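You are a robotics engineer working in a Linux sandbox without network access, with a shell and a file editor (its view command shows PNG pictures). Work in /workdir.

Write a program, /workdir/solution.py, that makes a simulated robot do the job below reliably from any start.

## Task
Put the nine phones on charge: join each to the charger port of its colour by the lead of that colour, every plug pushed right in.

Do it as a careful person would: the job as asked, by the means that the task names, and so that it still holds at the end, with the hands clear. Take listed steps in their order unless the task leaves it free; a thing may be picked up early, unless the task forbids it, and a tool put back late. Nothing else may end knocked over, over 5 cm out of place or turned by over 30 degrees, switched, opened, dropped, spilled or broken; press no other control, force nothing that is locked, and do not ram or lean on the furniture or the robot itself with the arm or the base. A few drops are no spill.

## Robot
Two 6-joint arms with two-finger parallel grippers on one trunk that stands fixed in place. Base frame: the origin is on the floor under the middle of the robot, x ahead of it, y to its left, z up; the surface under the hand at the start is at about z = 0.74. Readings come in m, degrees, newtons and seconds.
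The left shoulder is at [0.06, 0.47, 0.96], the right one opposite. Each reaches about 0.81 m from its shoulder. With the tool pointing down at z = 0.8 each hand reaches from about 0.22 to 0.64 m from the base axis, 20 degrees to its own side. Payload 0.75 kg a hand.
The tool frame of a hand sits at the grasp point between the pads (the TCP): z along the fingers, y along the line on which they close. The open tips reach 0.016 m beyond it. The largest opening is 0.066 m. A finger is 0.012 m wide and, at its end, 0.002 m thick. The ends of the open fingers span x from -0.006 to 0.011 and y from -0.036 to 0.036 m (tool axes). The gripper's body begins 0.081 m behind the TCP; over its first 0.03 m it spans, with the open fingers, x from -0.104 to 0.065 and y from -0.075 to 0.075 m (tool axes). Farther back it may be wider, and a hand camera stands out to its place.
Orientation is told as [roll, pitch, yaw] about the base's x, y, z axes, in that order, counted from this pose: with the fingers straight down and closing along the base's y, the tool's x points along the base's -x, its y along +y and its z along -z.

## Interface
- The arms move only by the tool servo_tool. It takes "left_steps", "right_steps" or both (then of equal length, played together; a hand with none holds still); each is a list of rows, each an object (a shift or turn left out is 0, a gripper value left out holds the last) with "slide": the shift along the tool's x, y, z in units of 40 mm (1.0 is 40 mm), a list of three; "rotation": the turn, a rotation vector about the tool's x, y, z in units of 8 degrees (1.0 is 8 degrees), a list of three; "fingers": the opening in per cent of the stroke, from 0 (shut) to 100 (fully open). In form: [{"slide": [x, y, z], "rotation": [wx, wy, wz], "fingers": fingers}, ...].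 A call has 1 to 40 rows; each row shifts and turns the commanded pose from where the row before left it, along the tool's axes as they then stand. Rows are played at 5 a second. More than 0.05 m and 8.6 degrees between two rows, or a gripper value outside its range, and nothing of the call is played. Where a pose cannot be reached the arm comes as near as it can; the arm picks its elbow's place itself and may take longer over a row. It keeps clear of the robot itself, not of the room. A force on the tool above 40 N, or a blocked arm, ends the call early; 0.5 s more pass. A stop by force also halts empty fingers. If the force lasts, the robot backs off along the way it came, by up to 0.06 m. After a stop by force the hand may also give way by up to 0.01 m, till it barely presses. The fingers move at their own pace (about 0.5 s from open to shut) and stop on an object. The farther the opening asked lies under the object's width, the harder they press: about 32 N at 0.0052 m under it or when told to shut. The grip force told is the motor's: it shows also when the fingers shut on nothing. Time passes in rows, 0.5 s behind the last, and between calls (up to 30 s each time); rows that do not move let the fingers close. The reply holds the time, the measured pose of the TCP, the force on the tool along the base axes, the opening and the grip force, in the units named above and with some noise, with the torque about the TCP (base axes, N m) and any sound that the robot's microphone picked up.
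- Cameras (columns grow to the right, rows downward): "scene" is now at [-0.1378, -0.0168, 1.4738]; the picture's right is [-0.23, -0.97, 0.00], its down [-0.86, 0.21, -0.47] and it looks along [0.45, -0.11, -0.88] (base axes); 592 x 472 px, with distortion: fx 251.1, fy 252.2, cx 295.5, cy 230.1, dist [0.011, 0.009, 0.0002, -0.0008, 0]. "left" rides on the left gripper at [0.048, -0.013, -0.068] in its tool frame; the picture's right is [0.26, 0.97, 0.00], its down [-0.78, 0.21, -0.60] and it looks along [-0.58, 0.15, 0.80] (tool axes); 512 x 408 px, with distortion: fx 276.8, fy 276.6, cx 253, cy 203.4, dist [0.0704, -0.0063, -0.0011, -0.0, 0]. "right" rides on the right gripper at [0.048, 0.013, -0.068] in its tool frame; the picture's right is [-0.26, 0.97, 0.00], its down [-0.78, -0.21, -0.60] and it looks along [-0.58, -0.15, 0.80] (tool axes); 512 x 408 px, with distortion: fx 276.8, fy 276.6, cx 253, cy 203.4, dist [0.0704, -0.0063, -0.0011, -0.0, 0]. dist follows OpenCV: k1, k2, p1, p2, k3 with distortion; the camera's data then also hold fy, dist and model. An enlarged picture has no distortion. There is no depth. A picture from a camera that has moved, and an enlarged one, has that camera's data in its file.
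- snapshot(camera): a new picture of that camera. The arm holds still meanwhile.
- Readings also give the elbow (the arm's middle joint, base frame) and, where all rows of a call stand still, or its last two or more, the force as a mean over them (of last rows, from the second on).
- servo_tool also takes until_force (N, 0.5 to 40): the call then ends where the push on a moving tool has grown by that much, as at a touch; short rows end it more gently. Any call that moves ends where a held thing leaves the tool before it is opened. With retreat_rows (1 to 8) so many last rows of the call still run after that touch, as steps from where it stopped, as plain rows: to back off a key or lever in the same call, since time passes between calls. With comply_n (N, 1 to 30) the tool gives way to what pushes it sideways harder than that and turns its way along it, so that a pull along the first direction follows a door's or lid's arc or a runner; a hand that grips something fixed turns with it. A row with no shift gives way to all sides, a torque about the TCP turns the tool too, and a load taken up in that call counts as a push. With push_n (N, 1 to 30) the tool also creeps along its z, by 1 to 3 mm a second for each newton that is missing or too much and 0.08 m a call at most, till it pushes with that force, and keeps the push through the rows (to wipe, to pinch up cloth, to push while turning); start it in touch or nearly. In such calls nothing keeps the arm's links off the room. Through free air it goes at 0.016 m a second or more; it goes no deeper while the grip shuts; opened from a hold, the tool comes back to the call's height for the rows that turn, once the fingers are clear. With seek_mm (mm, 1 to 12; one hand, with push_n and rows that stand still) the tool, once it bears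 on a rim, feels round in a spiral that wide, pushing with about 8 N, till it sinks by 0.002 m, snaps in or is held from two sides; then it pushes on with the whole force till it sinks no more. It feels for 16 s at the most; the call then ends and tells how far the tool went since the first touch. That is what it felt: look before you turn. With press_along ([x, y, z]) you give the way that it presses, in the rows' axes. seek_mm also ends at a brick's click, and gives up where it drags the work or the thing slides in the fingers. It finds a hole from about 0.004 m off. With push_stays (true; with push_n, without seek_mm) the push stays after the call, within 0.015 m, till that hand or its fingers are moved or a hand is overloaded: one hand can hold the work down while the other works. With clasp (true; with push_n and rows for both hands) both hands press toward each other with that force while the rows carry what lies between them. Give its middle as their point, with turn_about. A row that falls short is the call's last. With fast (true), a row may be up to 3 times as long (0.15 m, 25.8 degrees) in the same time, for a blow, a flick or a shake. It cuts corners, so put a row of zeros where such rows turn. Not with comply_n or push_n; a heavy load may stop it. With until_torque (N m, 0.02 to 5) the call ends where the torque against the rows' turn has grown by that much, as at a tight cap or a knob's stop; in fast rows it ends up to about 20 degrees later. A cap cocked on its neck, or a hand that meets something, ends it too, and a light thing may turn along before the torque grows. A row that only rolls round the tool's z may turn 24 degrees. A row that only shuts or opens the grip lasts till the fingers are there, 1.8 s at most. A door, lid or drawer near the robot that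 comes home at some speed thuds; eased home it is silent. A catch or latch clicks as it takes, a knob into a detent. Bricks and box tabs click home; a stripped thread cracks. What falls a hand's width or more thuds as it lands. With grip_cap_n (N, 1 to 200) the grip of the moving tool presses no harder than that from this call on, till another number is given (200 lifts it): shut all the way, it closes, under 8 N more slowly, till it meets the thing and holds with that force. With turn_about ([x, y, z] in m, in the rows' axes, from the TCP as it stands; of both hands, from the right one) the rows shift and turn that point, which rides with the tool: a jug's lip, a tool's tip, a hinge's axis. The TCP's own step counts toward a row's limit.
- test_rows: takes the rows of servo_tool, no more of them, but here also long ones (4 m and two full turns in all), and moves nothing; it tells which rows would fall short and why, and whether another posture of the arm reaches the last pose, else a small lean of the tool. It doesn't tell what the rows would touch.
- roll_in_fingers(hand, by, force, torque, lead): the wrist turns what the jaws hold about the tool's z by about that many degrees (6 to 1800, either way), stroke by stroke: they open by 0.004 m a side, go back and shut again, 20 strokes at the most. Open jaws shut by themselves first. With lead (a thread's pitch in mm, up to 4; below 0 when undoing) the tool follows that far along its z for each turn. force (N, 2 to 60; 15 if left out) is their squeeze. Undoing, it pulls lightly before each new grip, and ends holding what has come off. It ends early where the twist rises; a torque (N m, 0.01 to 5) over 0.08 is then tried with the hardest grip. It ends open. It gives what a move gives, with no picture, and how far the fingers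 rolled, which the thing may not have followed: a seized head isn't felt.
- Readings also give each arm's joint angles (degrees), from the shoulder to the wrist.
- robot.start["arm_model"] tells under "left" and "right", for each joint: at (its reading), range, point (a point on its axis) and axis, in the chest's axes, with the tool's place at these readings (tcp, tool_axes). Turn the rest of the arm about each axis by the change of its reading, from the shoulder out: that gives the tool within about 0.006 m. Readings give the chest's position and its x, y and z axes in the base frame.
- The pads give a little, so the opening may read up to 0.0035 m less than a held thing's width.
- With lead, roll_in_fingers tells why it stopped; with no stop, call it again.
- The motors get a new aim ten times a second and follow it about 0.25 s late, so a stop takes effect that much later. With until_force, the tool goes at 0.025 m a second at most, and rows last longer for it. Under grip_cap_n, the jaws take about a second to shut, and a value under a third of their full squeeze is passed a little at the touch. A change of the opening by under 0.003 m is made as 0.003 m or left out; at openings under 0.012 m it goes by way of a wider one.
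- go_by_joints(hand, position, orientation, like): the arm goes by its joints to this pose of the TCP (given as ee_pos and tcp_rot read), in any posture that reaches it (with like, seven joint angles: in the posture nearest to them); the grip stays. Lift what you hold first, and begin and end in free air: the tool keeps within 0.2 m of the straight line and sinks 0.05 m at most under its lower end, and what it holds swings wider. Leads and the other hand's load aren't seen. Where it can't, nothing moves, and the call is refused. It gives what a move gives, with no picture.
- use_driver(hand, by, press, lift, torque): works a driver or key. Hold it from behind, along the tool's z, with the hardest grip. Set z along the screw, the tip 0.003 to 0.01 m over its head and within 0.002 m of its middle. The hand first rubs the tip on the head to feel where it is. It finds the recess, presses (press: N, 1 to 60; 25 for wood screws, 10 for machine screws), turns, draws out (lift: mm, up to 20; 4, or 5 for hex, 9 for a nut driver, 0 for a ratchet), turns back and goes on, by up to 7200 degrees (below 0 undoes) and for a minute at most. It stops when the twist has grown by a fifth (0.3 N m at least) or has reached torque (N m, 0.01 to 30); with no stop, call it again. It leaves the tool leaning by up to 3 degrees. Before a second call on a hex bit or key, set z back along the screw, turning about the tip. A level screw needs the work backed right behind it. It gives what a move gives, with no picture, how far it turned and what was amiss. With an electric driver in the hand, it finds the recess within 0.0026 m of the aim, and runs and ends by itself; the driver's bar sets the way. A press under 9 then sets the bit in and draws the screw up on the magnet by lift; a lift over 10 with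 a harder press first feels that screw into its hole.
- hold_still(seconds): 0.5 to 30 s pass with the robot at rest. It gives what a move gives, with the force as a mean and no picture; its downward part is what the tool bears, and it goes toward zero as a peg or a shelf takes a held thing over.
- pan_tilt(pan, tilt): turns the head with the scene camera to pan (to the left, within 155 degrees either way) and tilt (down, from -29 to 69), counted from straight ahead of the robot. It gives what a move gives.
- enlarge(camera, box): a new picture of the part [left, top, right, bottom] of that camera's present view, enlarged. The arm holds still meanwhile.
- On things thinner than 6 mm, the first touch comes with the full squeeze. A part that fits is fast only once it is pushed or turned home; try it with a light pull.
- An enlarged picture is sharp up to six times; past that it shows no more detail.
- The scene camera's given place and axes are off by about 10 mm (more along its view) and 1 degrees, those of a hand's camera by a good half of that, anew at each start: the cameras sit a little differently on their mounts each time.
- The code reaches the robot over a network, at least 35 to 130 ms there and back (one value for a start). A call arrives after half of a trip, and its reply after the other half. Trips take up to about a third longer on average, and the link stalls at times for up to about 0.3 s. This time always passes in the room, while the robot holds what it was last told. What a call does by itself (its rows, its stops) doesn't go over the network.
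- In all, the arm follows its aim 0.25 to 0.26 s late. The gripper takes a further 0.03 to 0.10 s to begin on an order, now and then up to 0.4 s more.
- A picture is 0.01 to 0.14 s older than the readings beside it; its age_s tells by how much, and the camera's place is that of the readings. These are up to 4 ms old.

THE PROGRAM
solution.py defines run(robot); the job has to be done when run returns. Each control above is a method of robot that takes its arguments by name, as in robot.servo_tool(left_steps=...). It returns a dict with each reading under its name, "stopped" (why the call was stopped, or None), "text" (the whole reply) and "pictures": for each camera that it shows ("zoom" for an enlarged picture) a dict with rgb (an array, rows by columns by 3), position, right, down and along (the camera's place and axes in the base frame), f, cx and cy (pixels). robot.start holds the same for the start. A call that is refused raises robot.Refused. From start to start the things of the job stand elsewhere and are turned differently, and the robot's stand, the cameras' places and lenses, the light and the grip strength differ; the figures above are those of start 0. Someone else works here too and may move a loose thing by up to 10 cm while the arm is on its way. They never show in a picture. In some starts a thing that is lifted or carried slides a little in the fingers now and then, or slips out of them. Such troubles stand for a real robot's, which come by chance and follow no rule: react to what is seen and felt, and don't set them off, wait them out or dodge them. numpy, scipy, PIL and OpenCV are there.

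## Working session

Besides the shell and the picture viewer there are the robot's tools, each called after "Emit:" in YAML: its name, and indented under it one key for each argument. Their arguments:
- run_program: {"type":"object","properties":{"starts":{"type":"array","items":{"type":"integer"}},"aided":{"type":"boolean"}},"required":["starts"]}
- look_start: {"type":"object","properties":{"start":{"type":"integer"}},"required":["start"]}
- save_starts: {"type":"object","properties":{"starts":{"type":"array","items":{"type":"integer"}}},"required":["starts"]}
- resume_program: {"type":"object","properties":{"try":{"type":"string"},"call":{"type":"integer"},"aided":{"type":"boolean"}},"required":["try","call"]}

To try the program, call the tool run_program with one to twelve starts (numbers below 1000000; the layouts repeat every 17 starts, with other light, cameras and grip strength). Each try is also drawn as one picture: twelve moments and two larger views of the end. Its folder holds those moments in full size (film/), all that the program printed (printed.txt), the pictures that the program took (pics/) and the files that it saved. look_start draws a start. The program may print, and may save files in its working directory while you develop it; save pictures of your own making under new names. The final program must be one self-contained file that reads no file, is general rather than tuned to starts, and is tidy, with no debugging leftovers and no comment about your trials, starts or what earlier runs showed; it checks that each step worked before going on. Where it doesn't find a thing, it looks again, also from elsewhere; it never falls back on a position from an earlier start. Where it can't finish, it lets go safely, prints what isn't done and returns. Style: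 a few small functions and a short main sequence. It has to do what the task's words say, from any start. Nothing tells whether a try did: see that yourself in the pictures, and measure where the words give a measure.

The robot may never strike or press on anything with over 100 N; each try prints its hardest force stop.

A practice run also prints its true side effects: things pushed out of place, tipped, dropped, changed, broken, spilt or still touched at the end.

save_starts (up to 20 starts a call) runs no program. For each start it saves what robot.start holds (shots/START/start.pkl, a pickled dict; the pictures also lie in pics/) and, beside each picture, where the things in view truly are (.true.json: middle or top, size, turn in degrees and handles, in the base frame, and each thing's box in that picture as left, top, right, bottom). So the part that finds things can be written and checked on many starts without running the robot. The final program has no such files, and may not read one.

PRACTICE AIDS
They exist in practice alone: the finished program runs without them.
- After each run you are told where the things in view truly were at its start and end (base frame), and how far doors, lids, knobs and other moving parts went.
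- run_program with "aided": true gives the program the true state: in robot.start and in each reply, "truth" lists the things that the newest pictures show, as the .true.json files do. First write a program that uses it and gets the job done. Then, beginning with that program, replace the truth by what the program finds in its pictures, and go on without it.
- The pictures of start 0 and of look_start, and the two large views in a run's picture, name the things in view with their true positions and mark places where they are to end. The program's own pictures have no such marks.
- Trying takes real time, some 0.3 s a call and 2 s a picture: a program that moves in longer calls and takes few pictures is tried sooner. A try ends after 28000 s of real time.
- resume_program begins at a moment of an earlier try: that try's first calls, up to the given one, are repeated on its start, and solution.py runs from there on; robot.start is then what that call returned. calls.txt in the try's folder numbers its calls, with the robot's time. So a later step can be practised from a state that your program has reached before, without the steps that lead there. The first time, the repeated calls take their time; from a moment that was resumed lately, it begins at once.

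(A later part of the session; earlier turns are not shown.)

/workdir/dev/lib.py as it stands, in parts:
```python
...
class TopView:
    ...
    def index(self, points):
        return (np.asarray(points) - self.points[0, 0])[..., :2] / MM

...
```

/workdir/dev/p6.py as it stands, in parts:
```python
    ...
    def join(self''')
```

```bash
cd /workdir; for d in runs/039_start*; do echo == $d; grep -E "JOIN|TROUBLE|pop|STOPPED|MISSED|GONE|CROSSED|DROP|AJAR| IN |SHORT|ABORT|Traceback|relay|TAKE|locate" $d/log.txt | cut -c1-150; done
```

```text
== runs/039_start0
39 === JOIN blue 29.6 44.9
46 locate red {'large plug': (array([-144.59,  197.38]), 18), 'small plug': (array([-131.56,  158.07]), 18)}
46 relay red [-0.03  0.15] large plug  [-144.59  197.38] 18 -> [-90. 315.] 0
68 locate red {'large plug': (array([-83.29, 317.72]), -12), 'small plug': (array([-142.62,  226.36]), -42)}
71 locate white {'large plug': (array([-101.52,   23.48]), 30), 'small plug': (array([-80.4 , -13.04]), 30)}
71 relay white [-0.03  0.15] large plug  [-101.52   23.48] 30 -> [ 210. -375.] 0
93 locate white {'large plug': (array([ 213.89, -385.14]), -6), 'small plug': (array([ 210.87, -433.04]), -6)}
96 locate blue {'large plug': (array([ 180.95, -269.  ]), 0), 'small plug': (array([ 181.93, -311.  ]), 0)}
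96 relay blue None large plug  [ 180.95 -269.  ] 0 -> [-60.  45.] 0
116 locate blue {'large plug': (array([-65.11,  49.86]), -6), 'small plug': (array([-107.97,  -40.83]), -36)}
151    IN [ 8.95  0.33 -0.27] [0.3 0. ] -0.0
154 === JOIN blue 196.5 152.8
158 locate blue {'small plug': (array([-64.62,  11.36]), -42)}
192    IN [6.8  0.28 0.47] [0.3 0. ] 0.3
205   TEXT 251.9 heard: pop
209 DROP forced large blue
218 GONE the blue large plug True
218 === JOIN blue 267.0 152.8
222 TAKE OFF blue [240. 495.]
243 === JOIN blue 307.8 152.8
250 locate blue {'large plug': (array([221.89, 522.86]), -6)}
261   TEXT 331.1 heard: pop
284    IN [ 9.02  0.45 -0.38] [0.3 0. ] 0.0
287 === JOIN blue 356.6 152.8
291 locate blue {'small plug': (array([-12.4 ,  17.04]), -30)}
314 TROUBLE (blind)
324 MISSED [13.72  9.19  4.23] [0.3 0. ] 13.5
332 MISSED [11.41 10.72  3.71] [0.3 0. ] 11.4
340 MISSED [12.24 10.32  4.56] [0.3 0. ] 12.1
348 MISSED [13.94 11.9   2.27] [ 0.3 -1. ] 13.6
360 TROUBLE (blind)
369 MISSED [13.79 11.48  3.81] [0.3 0. ] 13.5
377 MISSED [14.15 13.75  2.29] [1.6 0. ] 14.3
385 MISSED [13.14 10.81  2.69] [-1.  0.] 12.9
393 MISSED [13.97 12.3   4.02] [0.3 1.2] 13.6
405 TROUBLE (blind)
415 MISSED [-12.68  -8.28  -7.81] [0.3 0. ] -12.4
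423 MISSED [-9.93 -7.91 -7.84] [ 0.3 -1.8] -9.8
431 MISSED [-10.18  -4.78  -6.86] [1.6 1. ] -10.1
439 MISSED [-5.76 -2.78 -4.38] [-1.  1.] -5.6
441 TROUBLE the blue small plug does not go in
448 === JOIN blue 508.2 152.8
451 locate blue {'small plug': (array([-19.56,  41.93]), -18)}
476 TROUBLE (blind)
488 MISSED [-4.39 -2.78 -0.61] [0.3 0. ] -4.3
496 MISSED [16.02 12.3   2.64] [0.3 0. ] 15.8
506 MISSED [-4.3  -2.83 -0.19] [0.3 0. ] -4.3
516 MISSED [-0.98 -1.79 -1.03] [ 0.3 -1. ] -0.9
528 TROUBLE (blind)
540 MISSED [-2.09 -1.04 -0.61] [0.3 0. ] -1.8
550 MISSED [ 0.25  3.07 -1.73] [1.6 0. ] 0.3
560 MISSED [42.42 35.72 12.53] [-1.  0.] 0.1
568 MISSED [-4.37 -1.82 -0.71] [0.3 1.2] -4.0
580 TROUBLE (blind)
591 MISSED [ 0.79 -0.5   0.33] [0.3 0. ] 1.1
601 MISSED [-0.18 -1.02 -0.55] [ 0.3 -1.8] 0.1
609 MISSED [12.69 13.86  3.63] [1.6 1. ] 13.0
619 MISSED [-3.19 -4.34  0.14] [-1.  1.] -2.9
621 TROUBLE the blue small plug does not go in
628 === JOIN blue 678.0 152.8
631 locate blue {'small plug': (array([-30.13,  46.96]), -6)}
654 TROUBLE (blind)
662 MISSED [13.05 12.35  3.54] [0.3 0. ] 12.9
672 MISSED [-2.25 -2.45 -0.57] [0.3 0. ] -2.2
680 MISSED [-0.13 -0.34 -0.8 ] [0.3 0. ] 0.2
688 MISSED [-0.29 -1.31 -1.46] [ 0.3 -1. ] 0.1
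700 TROUBLE (blind)
712 MISSED [-0.26  0.61 -1.35] [0.3 0. ] 0.4
721 MISSED [-0.29  0.84 -0.93] [1.6 0. ] -0.1
729 MISSED [14.32 11.06  3.68] [-1.  0.] 14.8
736 MISSED [11.84 12.57  5.12] [0.3 1.2] 12.0
748 TROUBLE (blind)
760 MISSED [-4.1  -2.53 -0.28] [0.3 0. ] -4.0
770 MISSED [-1.55 -0.44 -1.  ] [ 0.3 -1.8] -1.2
778 MISSED [15.15 11.16  5.28] [1.6 1. ] 14.5
788 MISSED [-3.24 -2.94  0.36] [-1.  1.] -2.9
790 TROUBLE the blue small plug does not go in
797 === JOIN blue 837.6 152.8
800 locate blue {'small plug': (array([-6.13, 44.04]), 6)}
843 TROUBLE (blind)
855 MISSED [-1.22 -1.39 -0.56] [0.3 0. ] -1.1
863 MISSED [-0.27 -0.65 -0.72] [0.3 0. ] -0.1
871 MISSED [ 0.12 -0.9  -0.5 ] [0.3 0. ] 0.3
880 MISSED [ 0.07 -0.76 -1.17] [ 0.3 -1. ] -0.1
892 TROUBLE (blind)
902 MISSED [-0.92 -1.07 -0.76] [0.3 0. ] -1.0
911 MISSED [-0.17  0.99 -0.46] [1.6 0. ] 0.1
919 MISSED [-0.15 -1.46 -0.5 ] [-1.  0.] 0.2
925 MISSED [12.88 10.38  4.86] [0.3 1.2] 13.1
937 TROUBLE (blind)
947 MISSED [12.7  12.24  2.5 ] [0.3 0. ] 12.7
955 MISSED [11.79  7.08  3.37] [ 0.3 -1.8] 11.9
963 MISSED [11.8  10.4   4.69] [1.6 1. ] 11.6
971 MISSED [13.63  6.69  6.02] [-1.  1.] 11.3
973 TROUBLE the blue small plug does not go in
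980 === JOIN blue 1019.9 864.3
983 locate blue {'small plug': (array([-25.13,  48.96]), -6)}
1006 TROUBLE (blind)
1016 MISSED [-7.16 -5.35 -4.25] [0.3 0. ] -7.0
1024 MISSED [-7.04 -5.31 -2.49] [0.3 0. ] -6.7
1032 MISSED [-6.11 -3.33 -2.52] [0.3 0. ] -5.8
1042 MISSED [32.2  24.1  12.69] [ 0.3 -1. ] -2.4
1043 TROUBLE the blue small plug is not in the fingers
1046 === JOIN blue 1085.8 864.3
1051 locate blue {'small plug': (array([ -5.94, 141.65]), 12)}
1051 TROUBLE no grip fits
1052 === JOIN blue 1095.1 864.3
1057 locate blue {'small plug': (array([ -5.79, 139.62]), 6)}
1057 TROUBLE no grip fits
1058 === JOIN blue 1104.2 864.3
1063 locate blue {'small plug': (array([ -5.75, 136.58]), 0)}
1063 TROUBLE no grip fits
1064 === JOIN blue 1113.4 864.3
1076   TEXT 1128.6 heard: pop
1103 MISSED [-7.08 -2.26  0.12] [0.3 0. ] -6.8
1115    IN [ 4.69 -0.46  0.51] [0.3 0. ] -4.3
1118 === JOIN blue 1172.2 864.3
1124 locate blue {'small plug': (array([ -5.77, 133.58]), 0)}
1129 TROUBLE the blue small plug is not where it was
1130 === JOIN blue 1188.7 864.3
1135 locate blue {'small plug': (array([ -5.77, 134.58]), 0)}
1140 TROUBLE the blue small plug is not where it was
1141 === JOIN blue 1201.0 864.3
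1146 locate blue {'small plug': (array([ -5.77, 133.58]), 0)}
1151 TROUBLE the blue small plug is not where it was
1152 === JOIN yellow 1213.5 864.3
1158 locate yellow {'large plug': (array([-76.05, 389.  ]), 0), 'small plug': (array([-81.07, 346.  ]), 0)}
1193    IN [ 5.66 -0.09  0.94] [0.3 0. ] -3.3
1196 === JOIN yellow 1260.3 864.3
1200 locate yellow {'small plug': (array([-54.36, -58.38]), -48)}
1228 MISSED [3.45 0.45 1.59] [-0.3  0. ] 3.6
1239 MISSED [ 0.56 -0.91 -2.25] [-0.3  0. ] 0.6
1251    IN [ 6.45 -0.5   0.56] [-0.3  0. ] -0.0
1268   TEXT 1342.2 heard: pop
1272 DROP forced large yellow
1282 GONE the yellow large plug True
1282 === JOIN yellow 1366.5 1362.1
1286 TAKE OFF yellow [-60. -75.]
1301   TEXT 1393.2 heard: pop | stopped in row 6 (right hand): the force on the tool passed its limit at 40 N (the readings are from after the stop); 
1301 STOPPED stopped in row 6 (right hand): the force on the tool passed its limit at 40 N (the readings are from after the stop); the commanded pose 
1302 TROUBLE the right arm was stopped
1309 === JOIN yellow 1371.3 1407.1
1315 locate yellow {'large plug': (array([-43.59,  65.62]), -18), 'small plug': (array([-32.07,  25.  ]), 0)}
1347 MISSED [1.16 2.31 3.86] [-0.3  0. ] 1.6
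1359    IN [ 8.8  -0.53  0.1 ] [-0.3  0. ] -0.2
1362 === JOIN yellow 1371.3 1460.5
1366 locate yellow {'small plug': (array([-19.4 , -22.96]), -30)}
1395 MISSED [-0.48 -0.3  -2.3 ] [-0.3  0. ] -0.4
1405 MISSED [-3.11  1.43 -1.76] [-0.3  0. ] -2.9
1415 MISSED [ 2.81 -1.38 -1.65] [-0.3  0. ] 2.8
1425 MISSED [-0.09  0.41 -1.8 ] [-0.3 -1. ] 0.2
1445 MISSED [-0.05 -0.33 -1.29] [-0.3  0. ] 0.1
1453 MISSED [ 0.22  1.53 -0.8 ] [1. 0.] 0.3
1463 MISSED [ 0.07 -0.86 -0.22] [-1.6  0. ] 0.2
1473 MISSED [-0.19 -0.2   0.26] [-0.3  1.2] -0.3
1495    IN [ 6.72 -0.12  1.7 ] [-0.3  0. ] 0.2
1498 === JOIN blue 1371.3 1595.8
1514   TEXT 1618.3 heard: pop
1541    IN [ 7.9   0.25 -0.19] [0.3 0. ] -1.1
1544 === JOIN blue 1650.5 1600.5
1550 locate blue {'small plug': (array([ -5.78, 131.58]), 0)}
1554 TROUBLE the blue small plug is not where it was
1555 === JOIN blue 1667.0 1600.5
1560 locate blue {'small plug': (array([ -5.78, 132.58]), 0)}
1565 TROUBLE the blue small plug is not where it was
1566 === JOIN blue 1679.7 1600.5
1571 locate blue {'small plug': (array([ -5.78, 132.58]), 0)}
1576 TROUBLE the blue small plug is not where it was
1577 === JOIN blue 1692.1 1600.5
1583 ABORTED
== runs/039_start4
39 === JOIN teal 27.3 42.2
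46 locate pink {'large plug': (array([ -36.11, -155.14]), -6), 'small plug': (array([ -44.29, -197.06]), -12)}
46 relay pink [-0.23 -0.07] large plug  [ -36.11 -155.14] -6 -> [ 210. -285.] 0
67 locate pink {'large plug': (array([ 209.95, -283.  ]), 0), 'small plug': (array([ 186.07, -362.04]), -24)}
70 locate white {'large plug': (array([-50.29, -39.72]), 12), 'small plug': (array([-43.29, -79.94]), 12)}
70 relay white [-0.23 -0.07] large plug  [-50.29 -39.72] 12 -> [ 240. -480.] 0
91 locate white {'large plug': (array([ 242.89, -486.14]), -6), 'small plug': (array([ 235.71, -542.06]), -12)}
94 locate teal {'large plug': (array([ 76.48, 432.53]), -30), 'small plug': (array([ 55.6 , 397.04]), -30)}
94 relay teal None large plug  [ 76.48 432.53] -30 -> [-60. -15.] 0
118 locate teal {'large plug': (array([-61.11, -15.14]), -6), 'small plug': (array([-59.97, -90.83]), -36)}
149    IN [9.88 0.03 0.21] [-0.3  0. ] 0.9
152 === JOIN teal 149.3 187.8
156 locate teal {'small plug': (array([ -13.36, -182.38]), -48)}
189    IN [7.01 0.3  0.23] [-0.3  0. ] 0.5
204   TEXT 237.9 heard: pop
208 DROP forced large teal
217 GONE the teal large plug True
217 === JOIN teal 149.3 253.1
221 TAKE OFF teal [ -90. -210.]
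235   TEXT 278.9 heard: pop
241 === JOIN teal 149.3 288.4
248 locate teal {'large plug': (array([-106.86, -192.11]), 84), 'small plug': (array([-151.06, -144.29]), 102)}
248 relay teal None cable FLIP [-205.22 -234.41] 141 -> [-200.  -36.] -90
269 locate teal {'large plug': (array([-117.  ,   26.55]), -24), 'small plug': (array([-77.04, -59.6 ]), -60)}
269 relay teal None large plug  [-117.     26.55] -24 -> [-60. -15.] 0
291 locate teal {'large plug': (array([-66.29, -19.28]), -12), 'small plug': (array([-49.93, -74.04]), -24)}
328    IN [9.16 0.02 0.48] [-0.3  0. ] 0.2
331 === JOIN teal 360.0 403.2
335 locate teal {'small plug': (array([  -3.96, -178.07]), -66)}
335 TROUBLE no grip fits
335 === JOIN teal 360.0 407.4
338 locate teal {'small plug': (array([  -4.96, -178.07]), -66)}
338 TROUBLE no grip fits
338 === JOIN teal 360.0 407.4
341 locate teal {'small plug': (array([  -4.96, -178.07]), -66)}
341 TROUBLE no grip fits
341 === JOIN teal 360.0 407.4
353   TEXT 425.0 heard: pop
380    IN [9.13 0.28 0.31] [-0.3  0. ] 0.1
383 === JOIN teal 360.0 454.9
387 locate teal {'small plug': (array([  -3.93, -186.44]), -72)}
387 TROUBLE no grip fits
387 === JOIN teal 360.0 459.0
390 locate teal {'small plug': (array([  -3.93, -186.44]), -72)}
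390 TROUBLE no grip fits
390 === JOIN teal 360.0 459.0
393 locate teal {'small plug': (array([  -3.93, -186.44]), -72)}
393 TROUBLE no grip fits
393 === JOIN teal 360.0 459.0
406   TEXT 477.6 heard: pop
433    IN [ 8.77 -0.03  0.49] [-0.3  0. ] -0.2
436 === JOIN teal 360.0 507.8
440 locate teal {'small plug': (array([  -3.93, -186.44]), -72)}
440 TROUBLE no grip fits
440 === JOIN teal 360.0 511.8
443 locate teal {'small plug': (array([  -3.93, -186.44]), -72)}
443 TROUBLE no grip fits
443 === JOIN teal 360.0 511.8
446 locate teal {'small plug': (array([  -3.93, -186.44]), -72)}
446 TROUBLE no grip fits
446 === JOIN teal 360.0 511.8
459   TEXT 530.3 heard: pop
485    IN [ 8.9  -0.1   0.37] [-0.3  0. ] -0.1
488 === JOIN white 360.0 560.6
495 locate blue {'large plug': (array([  23.41, -289.38]), -18), 'small plug': (array([   6.44, -327.07]), -18)}
495 relay blue [-0.27 -0.11] large plug  [  23.41 -289.38] -18 -> [  30. -300.] 0
515 locate blue {'large plug': (array([  31.89, -297.14]), -6), 'small plug': (array([   8.6 , -376.96]), -30)}
518 locate white {'large plug': (array([ 242.89, -486.14]), -6), 'small plug': (array([ 235.71, -542.06]), -12)}
555    IN [8.37 0.21 0.37] [-0.3  0. ] -0.6
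558 === JOIN white 360.0 638.7
562 locate white {'small plug': (array([ -70.36, -244.38]), -48)}
593    IN [ 6.25 -0.31  2.88] [-0.3  0. ] -0.2
607   TEXT 687.4 heard: pop
611 DROP forced large white
620 GONE the white large plug True
620 === JOIN white 360.0 702.0
624 TAKE OFF white [ 240. -525.]
639   TEXT 729.6 heard: pop, thud
644 === JOIN white 360.0 737.5
651 locate white {'large plug': (array([ 245.41, -501.38]), -18), 'small plug': (array([ 259.6 , -529.04]), 30)}
687    IN [8.73 0.26 0.29] [-0.3  0. ] -0.3
690 === JOIN white 360.0 786.9
694 locate white {'small plug': (array([ -34.97, -260.83]), -36)}
716 TROUBLE (blind)
726 MISSED [12.66 -9.74  4.77] [-0.3  0. ] 12.9
732 MISSED [11.7  -9.9   3.89] [-0.3  0. ] 12.1
742 MISSED [-0.57  1.28  0.18] [-0.3  0. ] -0.2
752 MISSED [-0.3   1.68  0.26] [-0.3 -1. ] -0.2
764 TROUBLE (blind)
774 MISSED [ 1.1  -0.95 -0.5 ] [-0.3  0. ] 1.6
782 MISSED [-0.45  1.24 -0.05] [1. 0.] 0.1
790 MISSED [-0.52 -0.8  -0.08] [-1.6  0. ] -0.4
798 MISSED [-0.34 -0.75  0.46] [-0.3  1.2] 0.1
810 TROUBLE (blind)
822 MISSED [ 0.25  0.53 -0.32] [-0.3  0. ] 0.6
832 MISSED [-0.09  2.15 -0.07] [-0.3 -1.8] 0.2
842 MISSED [-0.32  1.85 -0.29] [1. 1.] -0.0
852 MISSED [-0.2  -1.13 -0.09] [-1.6  1. ] -0.3
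854 TROUBLE the white small plug does not go in
861 === JOIN white 360.0 937.8
864 locate white {'small plug': (array([ -22.13, -216.04]), -6)}
887 TROUBLE (blind)
899 MISSED [ 0.31  0.88 -0.12] [-0.3  0. ] 0.4
910 MISSED [ 0.    1.13 -0.02] [-0.3  0. ] -0.4
920 MISSED [ 0.16  0.23 -0.19] [-0.3  0. ] 0.3
930 MISSED [-0.32  1.88 -0.17] [-0.3 -1. ] 0.0
942 TROUBLE (blind)
954 MISSED [-0.22  0.42  0.06] [-0.3  0. ] -0.1
963 MISSED [-0.23  0.83  0.05] [1. 0.] 0.0
972 MISSED [-0.38 -2.53 -0.17] [-1.6  0. ] -0.1
981 MISSED [-0.51  0.01 -0.17] [-0.3  1.2] 0.0
993 TROUBLE (blind)
1003 MISSED [ 0.2   0.28 -0.18] [-0.3  0. ] 0.3
1013 MISSED [-0.11  1.21 -0.39] [-0.3 -1.8] -0.1
1021 MISSED [11.81 -9.12  4.01] [1. 1.] 12.0
1031 MISSED [-3.07 -0.81  2.18] [-1.6  1. ] -2.5
1033 TROUBLE the white small plug does not go in
1040 === JOIN white 360.0 1091.2
1043 locate white {'small plug': (array([ -20.13, -215.04]), -6)}
1064 TROUBLE (blind)
1076 MISSED [-0.23  0.32  1.1 ] [-0.3  0. ] -0.1
1086 MISSED [-0.09  0.8   1.06] [-0.3  0. ] -0.2
1096 MISSED [-0.22  1.4   0.95] [-0.3  0. ] -0.1
1106 MISSED [0.19 1.95 1.13] [-0.3 -1. ] 0.2
1118 TROUBLE (blind)
1128 MISSED [-0.2  -0.06  0.09] [-0.3  0. ] -0.4
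1136 MISSED [-0.12  1.66  0.09] [1. 0.] 0.4
1147 MISSED [-0.15 -0.04  0.48] [-1.6  0. ] -0.5
1155 MISSED [ 0.14 -0.38 -0.05] [-0.3  1.2] 0.3
1167 TROUBLE (blind)
1179 MISSED [-0.06  0.64  0.14] [-0.3  0. ] -0.1
1189 MISSED [-0.22  1.08  0.08] [-0.3 -1.8] -0.1
1197 MISSED [-0.04  1.37 -0.01] [1. 1.] 0.4
1205 MISSED [-0.16 -0.64  0.32] [-1.6  1. ] -0.1
1207 TROUBLE the white small plug does not go in
1214 === JOIN white 360.0 1241.4
1217 locate white {'small plug': (array([ -25.13, -215.04]), -6)}
1238 TROUBLE (blind)
1250 MISSED [ 0.09  0.85 -0.1 ] [-0.3  0. ] 0.1
1260 MISSED [-0.34  0.69  0.07] [-0.3  0. ] -0.3
1270 MISSED [0.19 1.03 0.07] [-0.3  0. ] 0.1
1280 MISSED [-0.31  1.9   0.23] [-0.3 -1. ] -0.1
1292 TROUBLE (blind)
1304 MISSED [-0.23  1.25  0.04] [-0.3  0. ] -0.1
1314 MISSED [ 0.13  1.57 -0.06] [1. 0.] 0.2
1324 MISSED [ 0.01 -0.21 -0.02] [-1.6  0. ] -0.1
1334 MISSED [-0.2   1.17  1.48] [-0.3  1.2] 0.0
1346 TROUBLE (blind)
1358 MISSED [-0.24  2.03 -0.04] [-0.3  0. ] -0.1
1368 MISSED [-0.01  2.51 -0.07] [-0.3 -1.8] -0.2
1376 MISSED [ 0.03  2.57 -0.02] [1. 1.] 0.1
1386 MISSED [-0.45  0.21  0.64] [-1.6  1. ] 0.1
1388 TROUBLE the white small plug does not go in
1395 === JOIN white 360.0 1396.8
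1398 locate white {'small plug': (array([ -21.13, -214.04]), -6)}
1421 TROUBLE (blind)
1432 MISSED [ 0.15 -0.15  0.11] [-0.3  0. ] 0.4
1440 MISSED [-0.58  0.5   0.28] [-0.3  0. ] -0.4
1449 MISSED [ 0.15 -0.47  0.06] [-0.3  0. ] -0.0
1459 MISSED [-0.02  0.61  0.2 ] [-0.3 -1. ] 0.2
1471 TROUBLE (blind)
1483 MISSED [-0.36  1.61  0.  ] [-0.3  0. ] -0.3
1493 MISSED [ 0.35  1.15 -0.14] [1. 0.] 0.3
1503 MISSED [ 0.14 -0.6   0.04] [-1.6  0. ] 0.1
1513 MISSED [-0.52  0.06  1.38] [-0.3  1.2] -0.3
1525 TROUBLE (blind)
1537 MISSED [-0.07 -0.03  0.1 ] [-0.3  0. ] 0.1
1547 MISSED [-0.4   2.49  0.19] [-0.3 -1.8] 0.1
1557 MISSED [-0.35  1.66  0.16] [1. 1.] -0.2
1567 MISSED [-0.08 -1.68  0.16] [-1.6  1. ] -0.0
1569 TROUBLE the white small plug does not go in
1576 === JOIN white 360.0 1551.2
1579 locate white {'small plug': (array([ -21.13, -214.04]), -6)}
1602 TROUBLE (blind)
1614 MISSED [ 0.54  0.43 -0.19] [-0.3  0. ] 0.9
1624 MISSED [-0.07  0.07  0.29] [-0.3  0. ] 0.1
1634 MISSED [-0.22 -0.15  0.39] [-0.3  0. ] -0.1
1644 MISSED [-0.31  0.77  0.37] [-0.3 -1. ] -0.1
1656 TROUBLE (blind)
1668 MISSED [-0.92  0.79  0.67] [-0.3  0. ] -0.7
1678 MISSED [0.05 2.27 0.22] [1. 0.] 0.1
1687 MISSED [-0.24 -1.78  0.16] [-1.6  0. ] -0.2
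1697 MISSED [-0.31 -1.49  0.52] [-0.3  1.2] 0.2
1709 TROUBLE (blind)
1721 MISSED [-0.82  1.89  0.55] [-0.3  0. ] -0.5
1731 MISSED [ 0.24  2.08 -0.26] [-0.3 -1.8] 0.4
1741 MISSED [-0.11  1.65  0.28] [1. 1.] -0.1
1749 MISSED [-0.28 -0.62  0.24] [-1.6  1. ] -0.2
1751 TROUBLE the white small plug does not go in
1756 ABORTED
```

```bash
cd /workdir/dev; cat a41.py | head -30; python a41.py 039_start0 212 221 246 290 1120 1286 1312 039_start4 220 244 334 623 647 693 2>&1 | tail -3
```

```text
"""a41.py run:call ... [y0=] [w=] crops of surveys"""
import sys, pickle, glob, cv2, numpy as np
from tools import montage
ims=[]; o=dict(y0=150,w=620,x0=120,h=440,cols=3,scale=1); cache={}
for a in sorted(sys.argv[1:],key=lambda a:"=" not in a):
    if '=' in a: k,v=a.split('='); o[k]=float(v) if k=='scale' else int(v); continue
    if '_' in a: run=a; continue
    if run not in cache: cache[run]=[e for e in pickle.load(open(f'/workdir/runs/{run}/log.pkl','rb'))['log'] if e['tag']=='survey']
    e=min(cache[run],key=lambda e:abs(e['call']-int(a)))
    im=cv2.imdecode(e['rgb'],1)[o['x0']:o['x0']+o['h'],o['y0']:o['y0']+o['w']].copy(); im=np.clip(im*1.15,0,255).astype('u1'); cv2.putText(im,run[-7:]+' %d'%e['call'],(3,22),0,.6,(0,255,255),2); ims.append(im)
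montage(ims,'/workdir/tmp/a.png',o['cols'],o['scale'])
```

View /workdir/runs/039_start0/film.png

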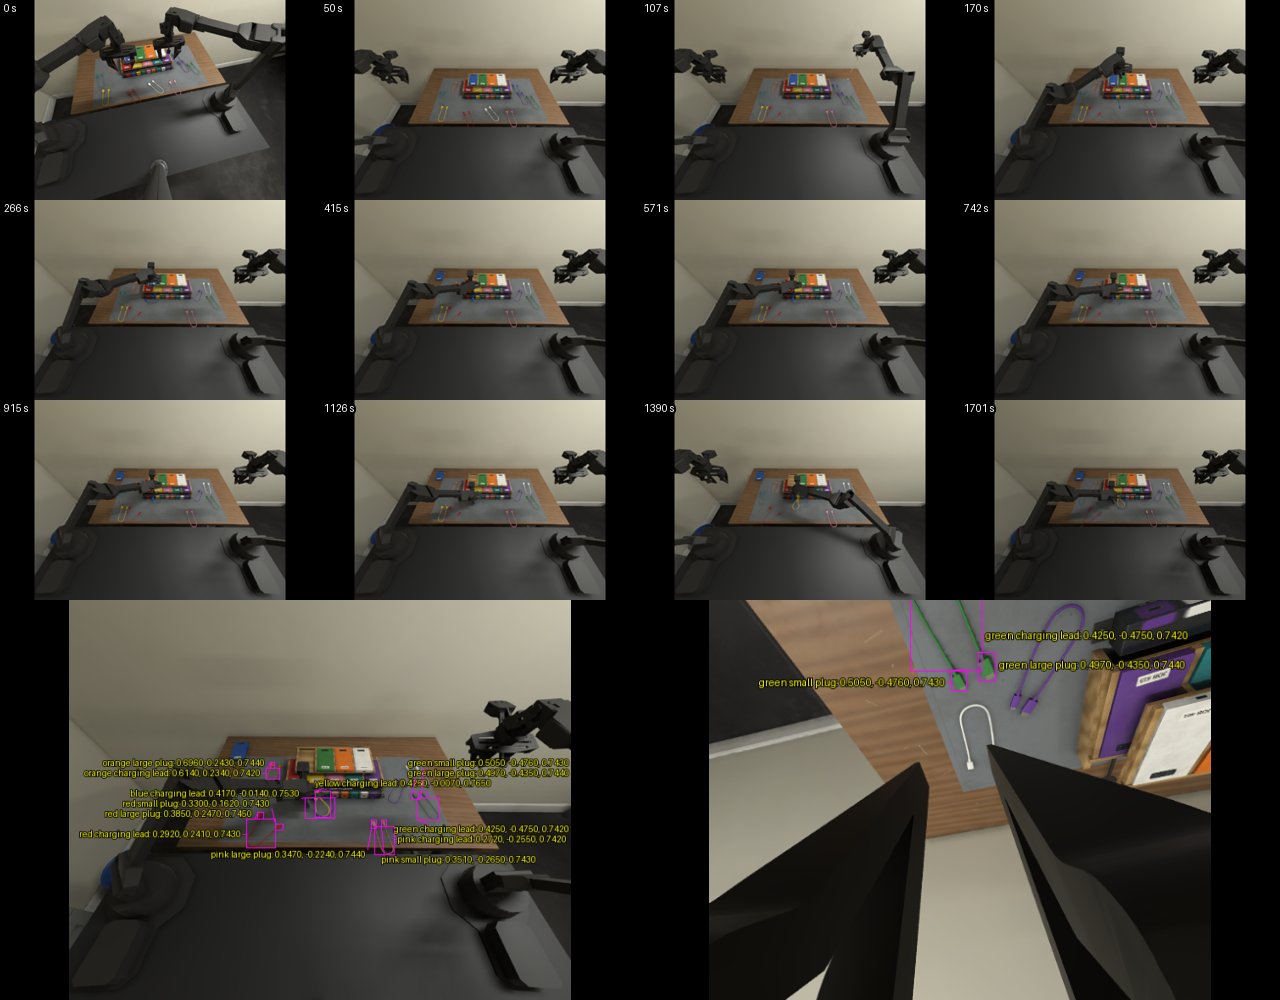

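```bash
cd /workdir/dev; python a41.py 039_start0 209 246 1272 1312 039_start4 208 244 611 647 038_start107 791 y0=330 w=560 x0=150 h=380
```

```text
(no output)
```

View /workdir/tmp/a.png

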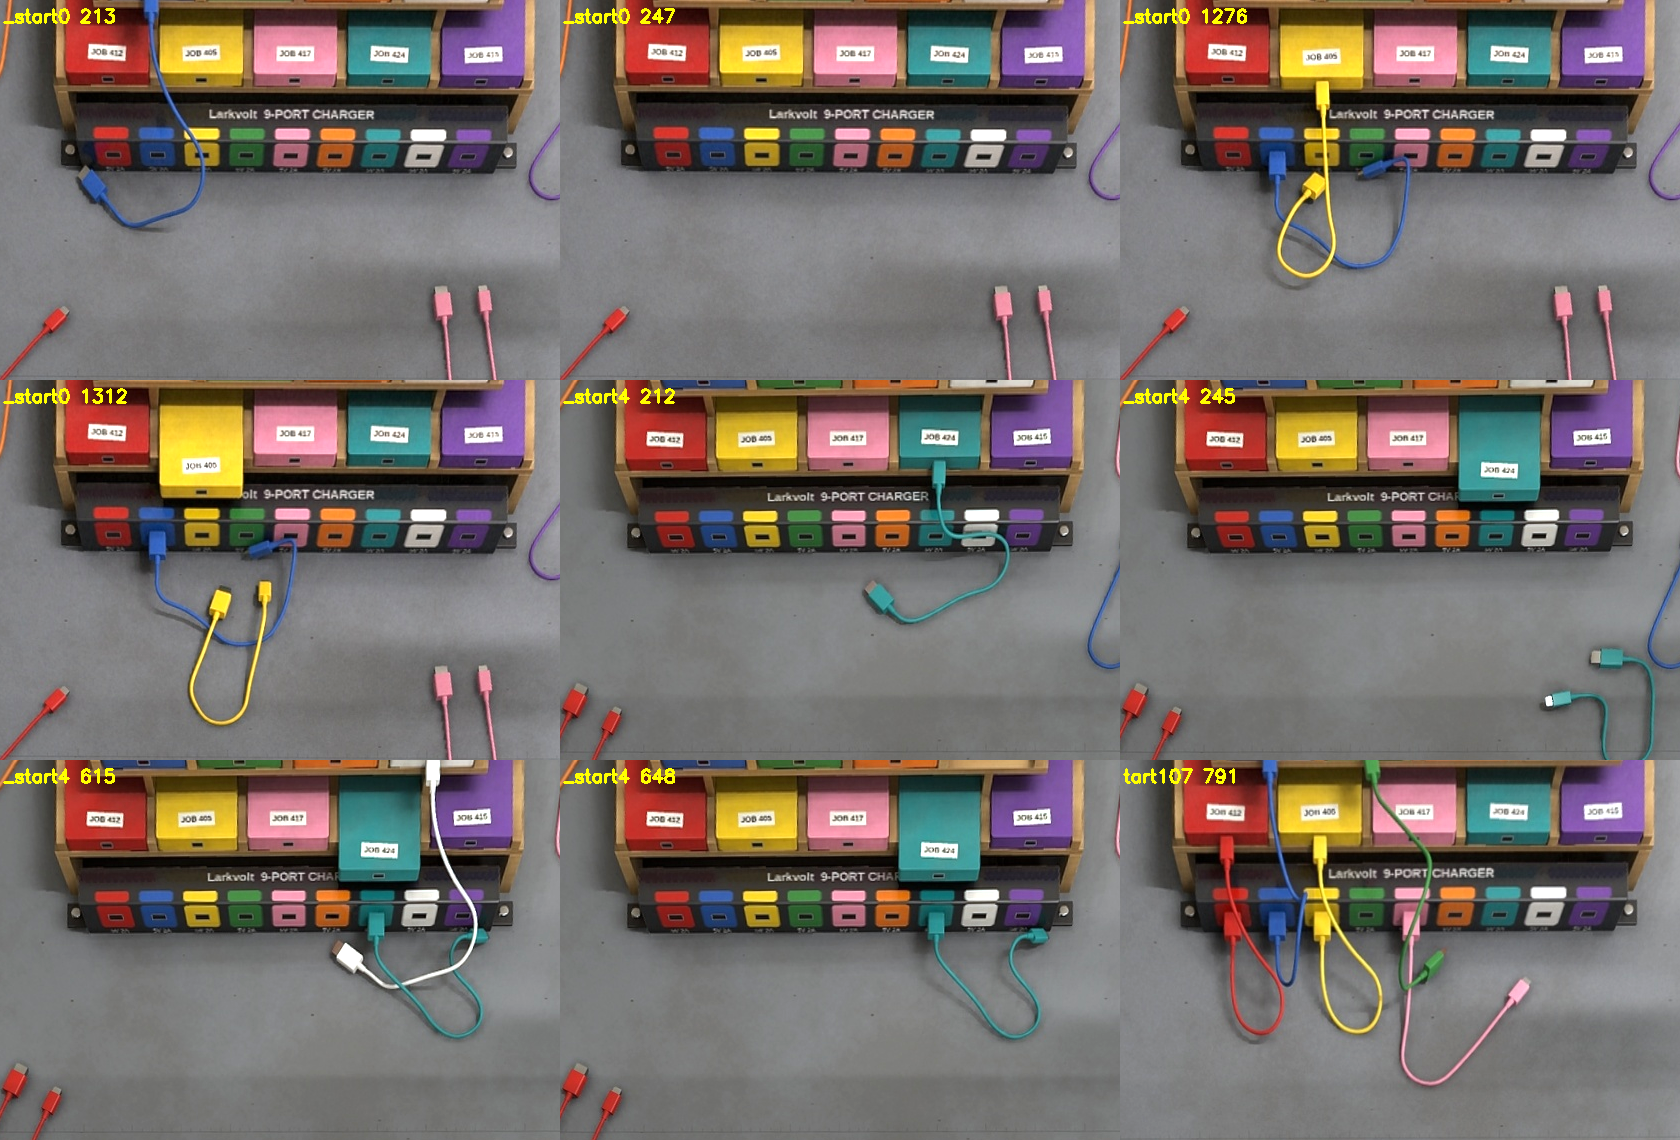

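```bash
cd /workdir; cat > dev/a50.py <<'EOF'
import re,glob,sys,numpy as np
N=["red","blue","yellow","green","pink","orange","teal","white","purple"]
for r in sys.argv[1:]:
  for f in sorted(glob.glob(f'/workdir/runs/{r}_start*/log.txt')):
    out=[]; last=None
    for l in open(f):
        if ' IN ' in l: last='IN'
        m=re.match(r"\d+ locate (\w+) \{'small plug': \(array\(\[ *(\S+) *, +(\S+) *\]\), (-?\d+)\)\}",l)
        if m and last=='IN':
            c=N.index(m[1]); out.append('%s%4.0f,%4.0f,%3s'%(m[1][0],float(m[2]),float(m[3])-(4-c)*43,m[4])); last=None
    print(f.split('/')[3][-8:],' | '.join(out))
EOF
python dev/a50.py 030 036 037 038
```

```text
_start77 
_start78 
_start82 
_start85 
start100 r -32, -94,-24 | b -64,-128,-48 | y -77,-133,-54 | g -59,-128,-42 | p -62,-128,-48 | o  -9, -99, -6 | t -53,-119,-36 | w -61,-115,-36 | p -68,-136,-48
_start95 r -44,-116,-36 | b -56,-118,-42 | y -33, -97,-24 | g -55,-119,-42 | p -66,-129,-48 | o -33, -94,-24 | t -74, -96,-36 | w -58,-121,-42 | p -61,-126,-48
_start96 r -45,-119,-36 | b -57,-118,-42 | y -67,-125,-42 | g -52,-114,-36 | p -56,-122,-48 | o -49,-115,-36 | t -52,-115,-36 | w -48,-109,-30 | p -63,-130,-48
_start99 r -38,-103,-30 | b -40,-114,-24 | y -57,-122,-42 | g -47,-117,-36 | p -48,-122,-42 | o -63,-131,-48 | t -51,-116,-36 | w -25, -92,-18
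start106 r -47,-115,-36 | b -57,-121,-42 | y -43,-105,-30 | g -52,-116,-36 | p -57,-123,-48 | o -33, -97,-24 | t -15,-107,-54 | w -52,-112,-36 | p -59,-121,-42
start115 r -73,-134,-54 | b -65,-124,-48 | y -43,-107,-30 | g -49,-113,-36 | p -52,-120,-42 | o -61,-119,-36 | t  -8,-116,-42 | t -21,-116,-48 | w -60,-126,-42 | p -44,-114,-36
start118 r -53,-122,-42 | b -33, -93,-24 | y -53,-110,-36 | g -63,-120,-48 | p -37,-103,-30 | o -60,-113,-42 | t -52,-111,-36 | w -64,-118,-42 | p -55,-119,-42
_start99 r -75,-141,-54 | b -61,-113,-48 | y -55,-118,-36 | g -50,-118,-36 | p -63,-131,-48 | o -63,-128,-42 | t -53,-112,-36 | w -34,-104,-24 | p -27, -91,-18
start103 r -84,-135,-60 | b -71, -90,-48 | y -66,-123,-42 | g -59,-125,-42 | p -61,-133,-48 | o -35, -98,-18 | t -88,-106,-54 | w -62,-123,-42 | p -57,-122,-42
start104 r -76,-132,-54 | y -65,-120,-42 | g -76,-132,-54 | p -54,-120,-42 | o -65,-119,-42 | t -69,-118,-42 | w -56,-116,-36 | p -61,-119,-42 | b -71,-126,-48
start107 r -45,-103,-30 | b -62,-122,-42 | y -75,-125,-48 | g -66,-126,-48 | p -55,-115,-36 | o -60,-116,-36 | t -67,-107,-30 | w -59,-119,-42 | p -66,-128,-48
start110 r -64,-120,-48 | r -73,-127,-48 | b -51,-106,-30 | y -59,-120,-42 | g -65,-124,-48 | p -41,-107,-30 | o -61,-120,-42 | t -66,-120,-48 | w -64,-123,-42 | p -77,-130,-54
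```

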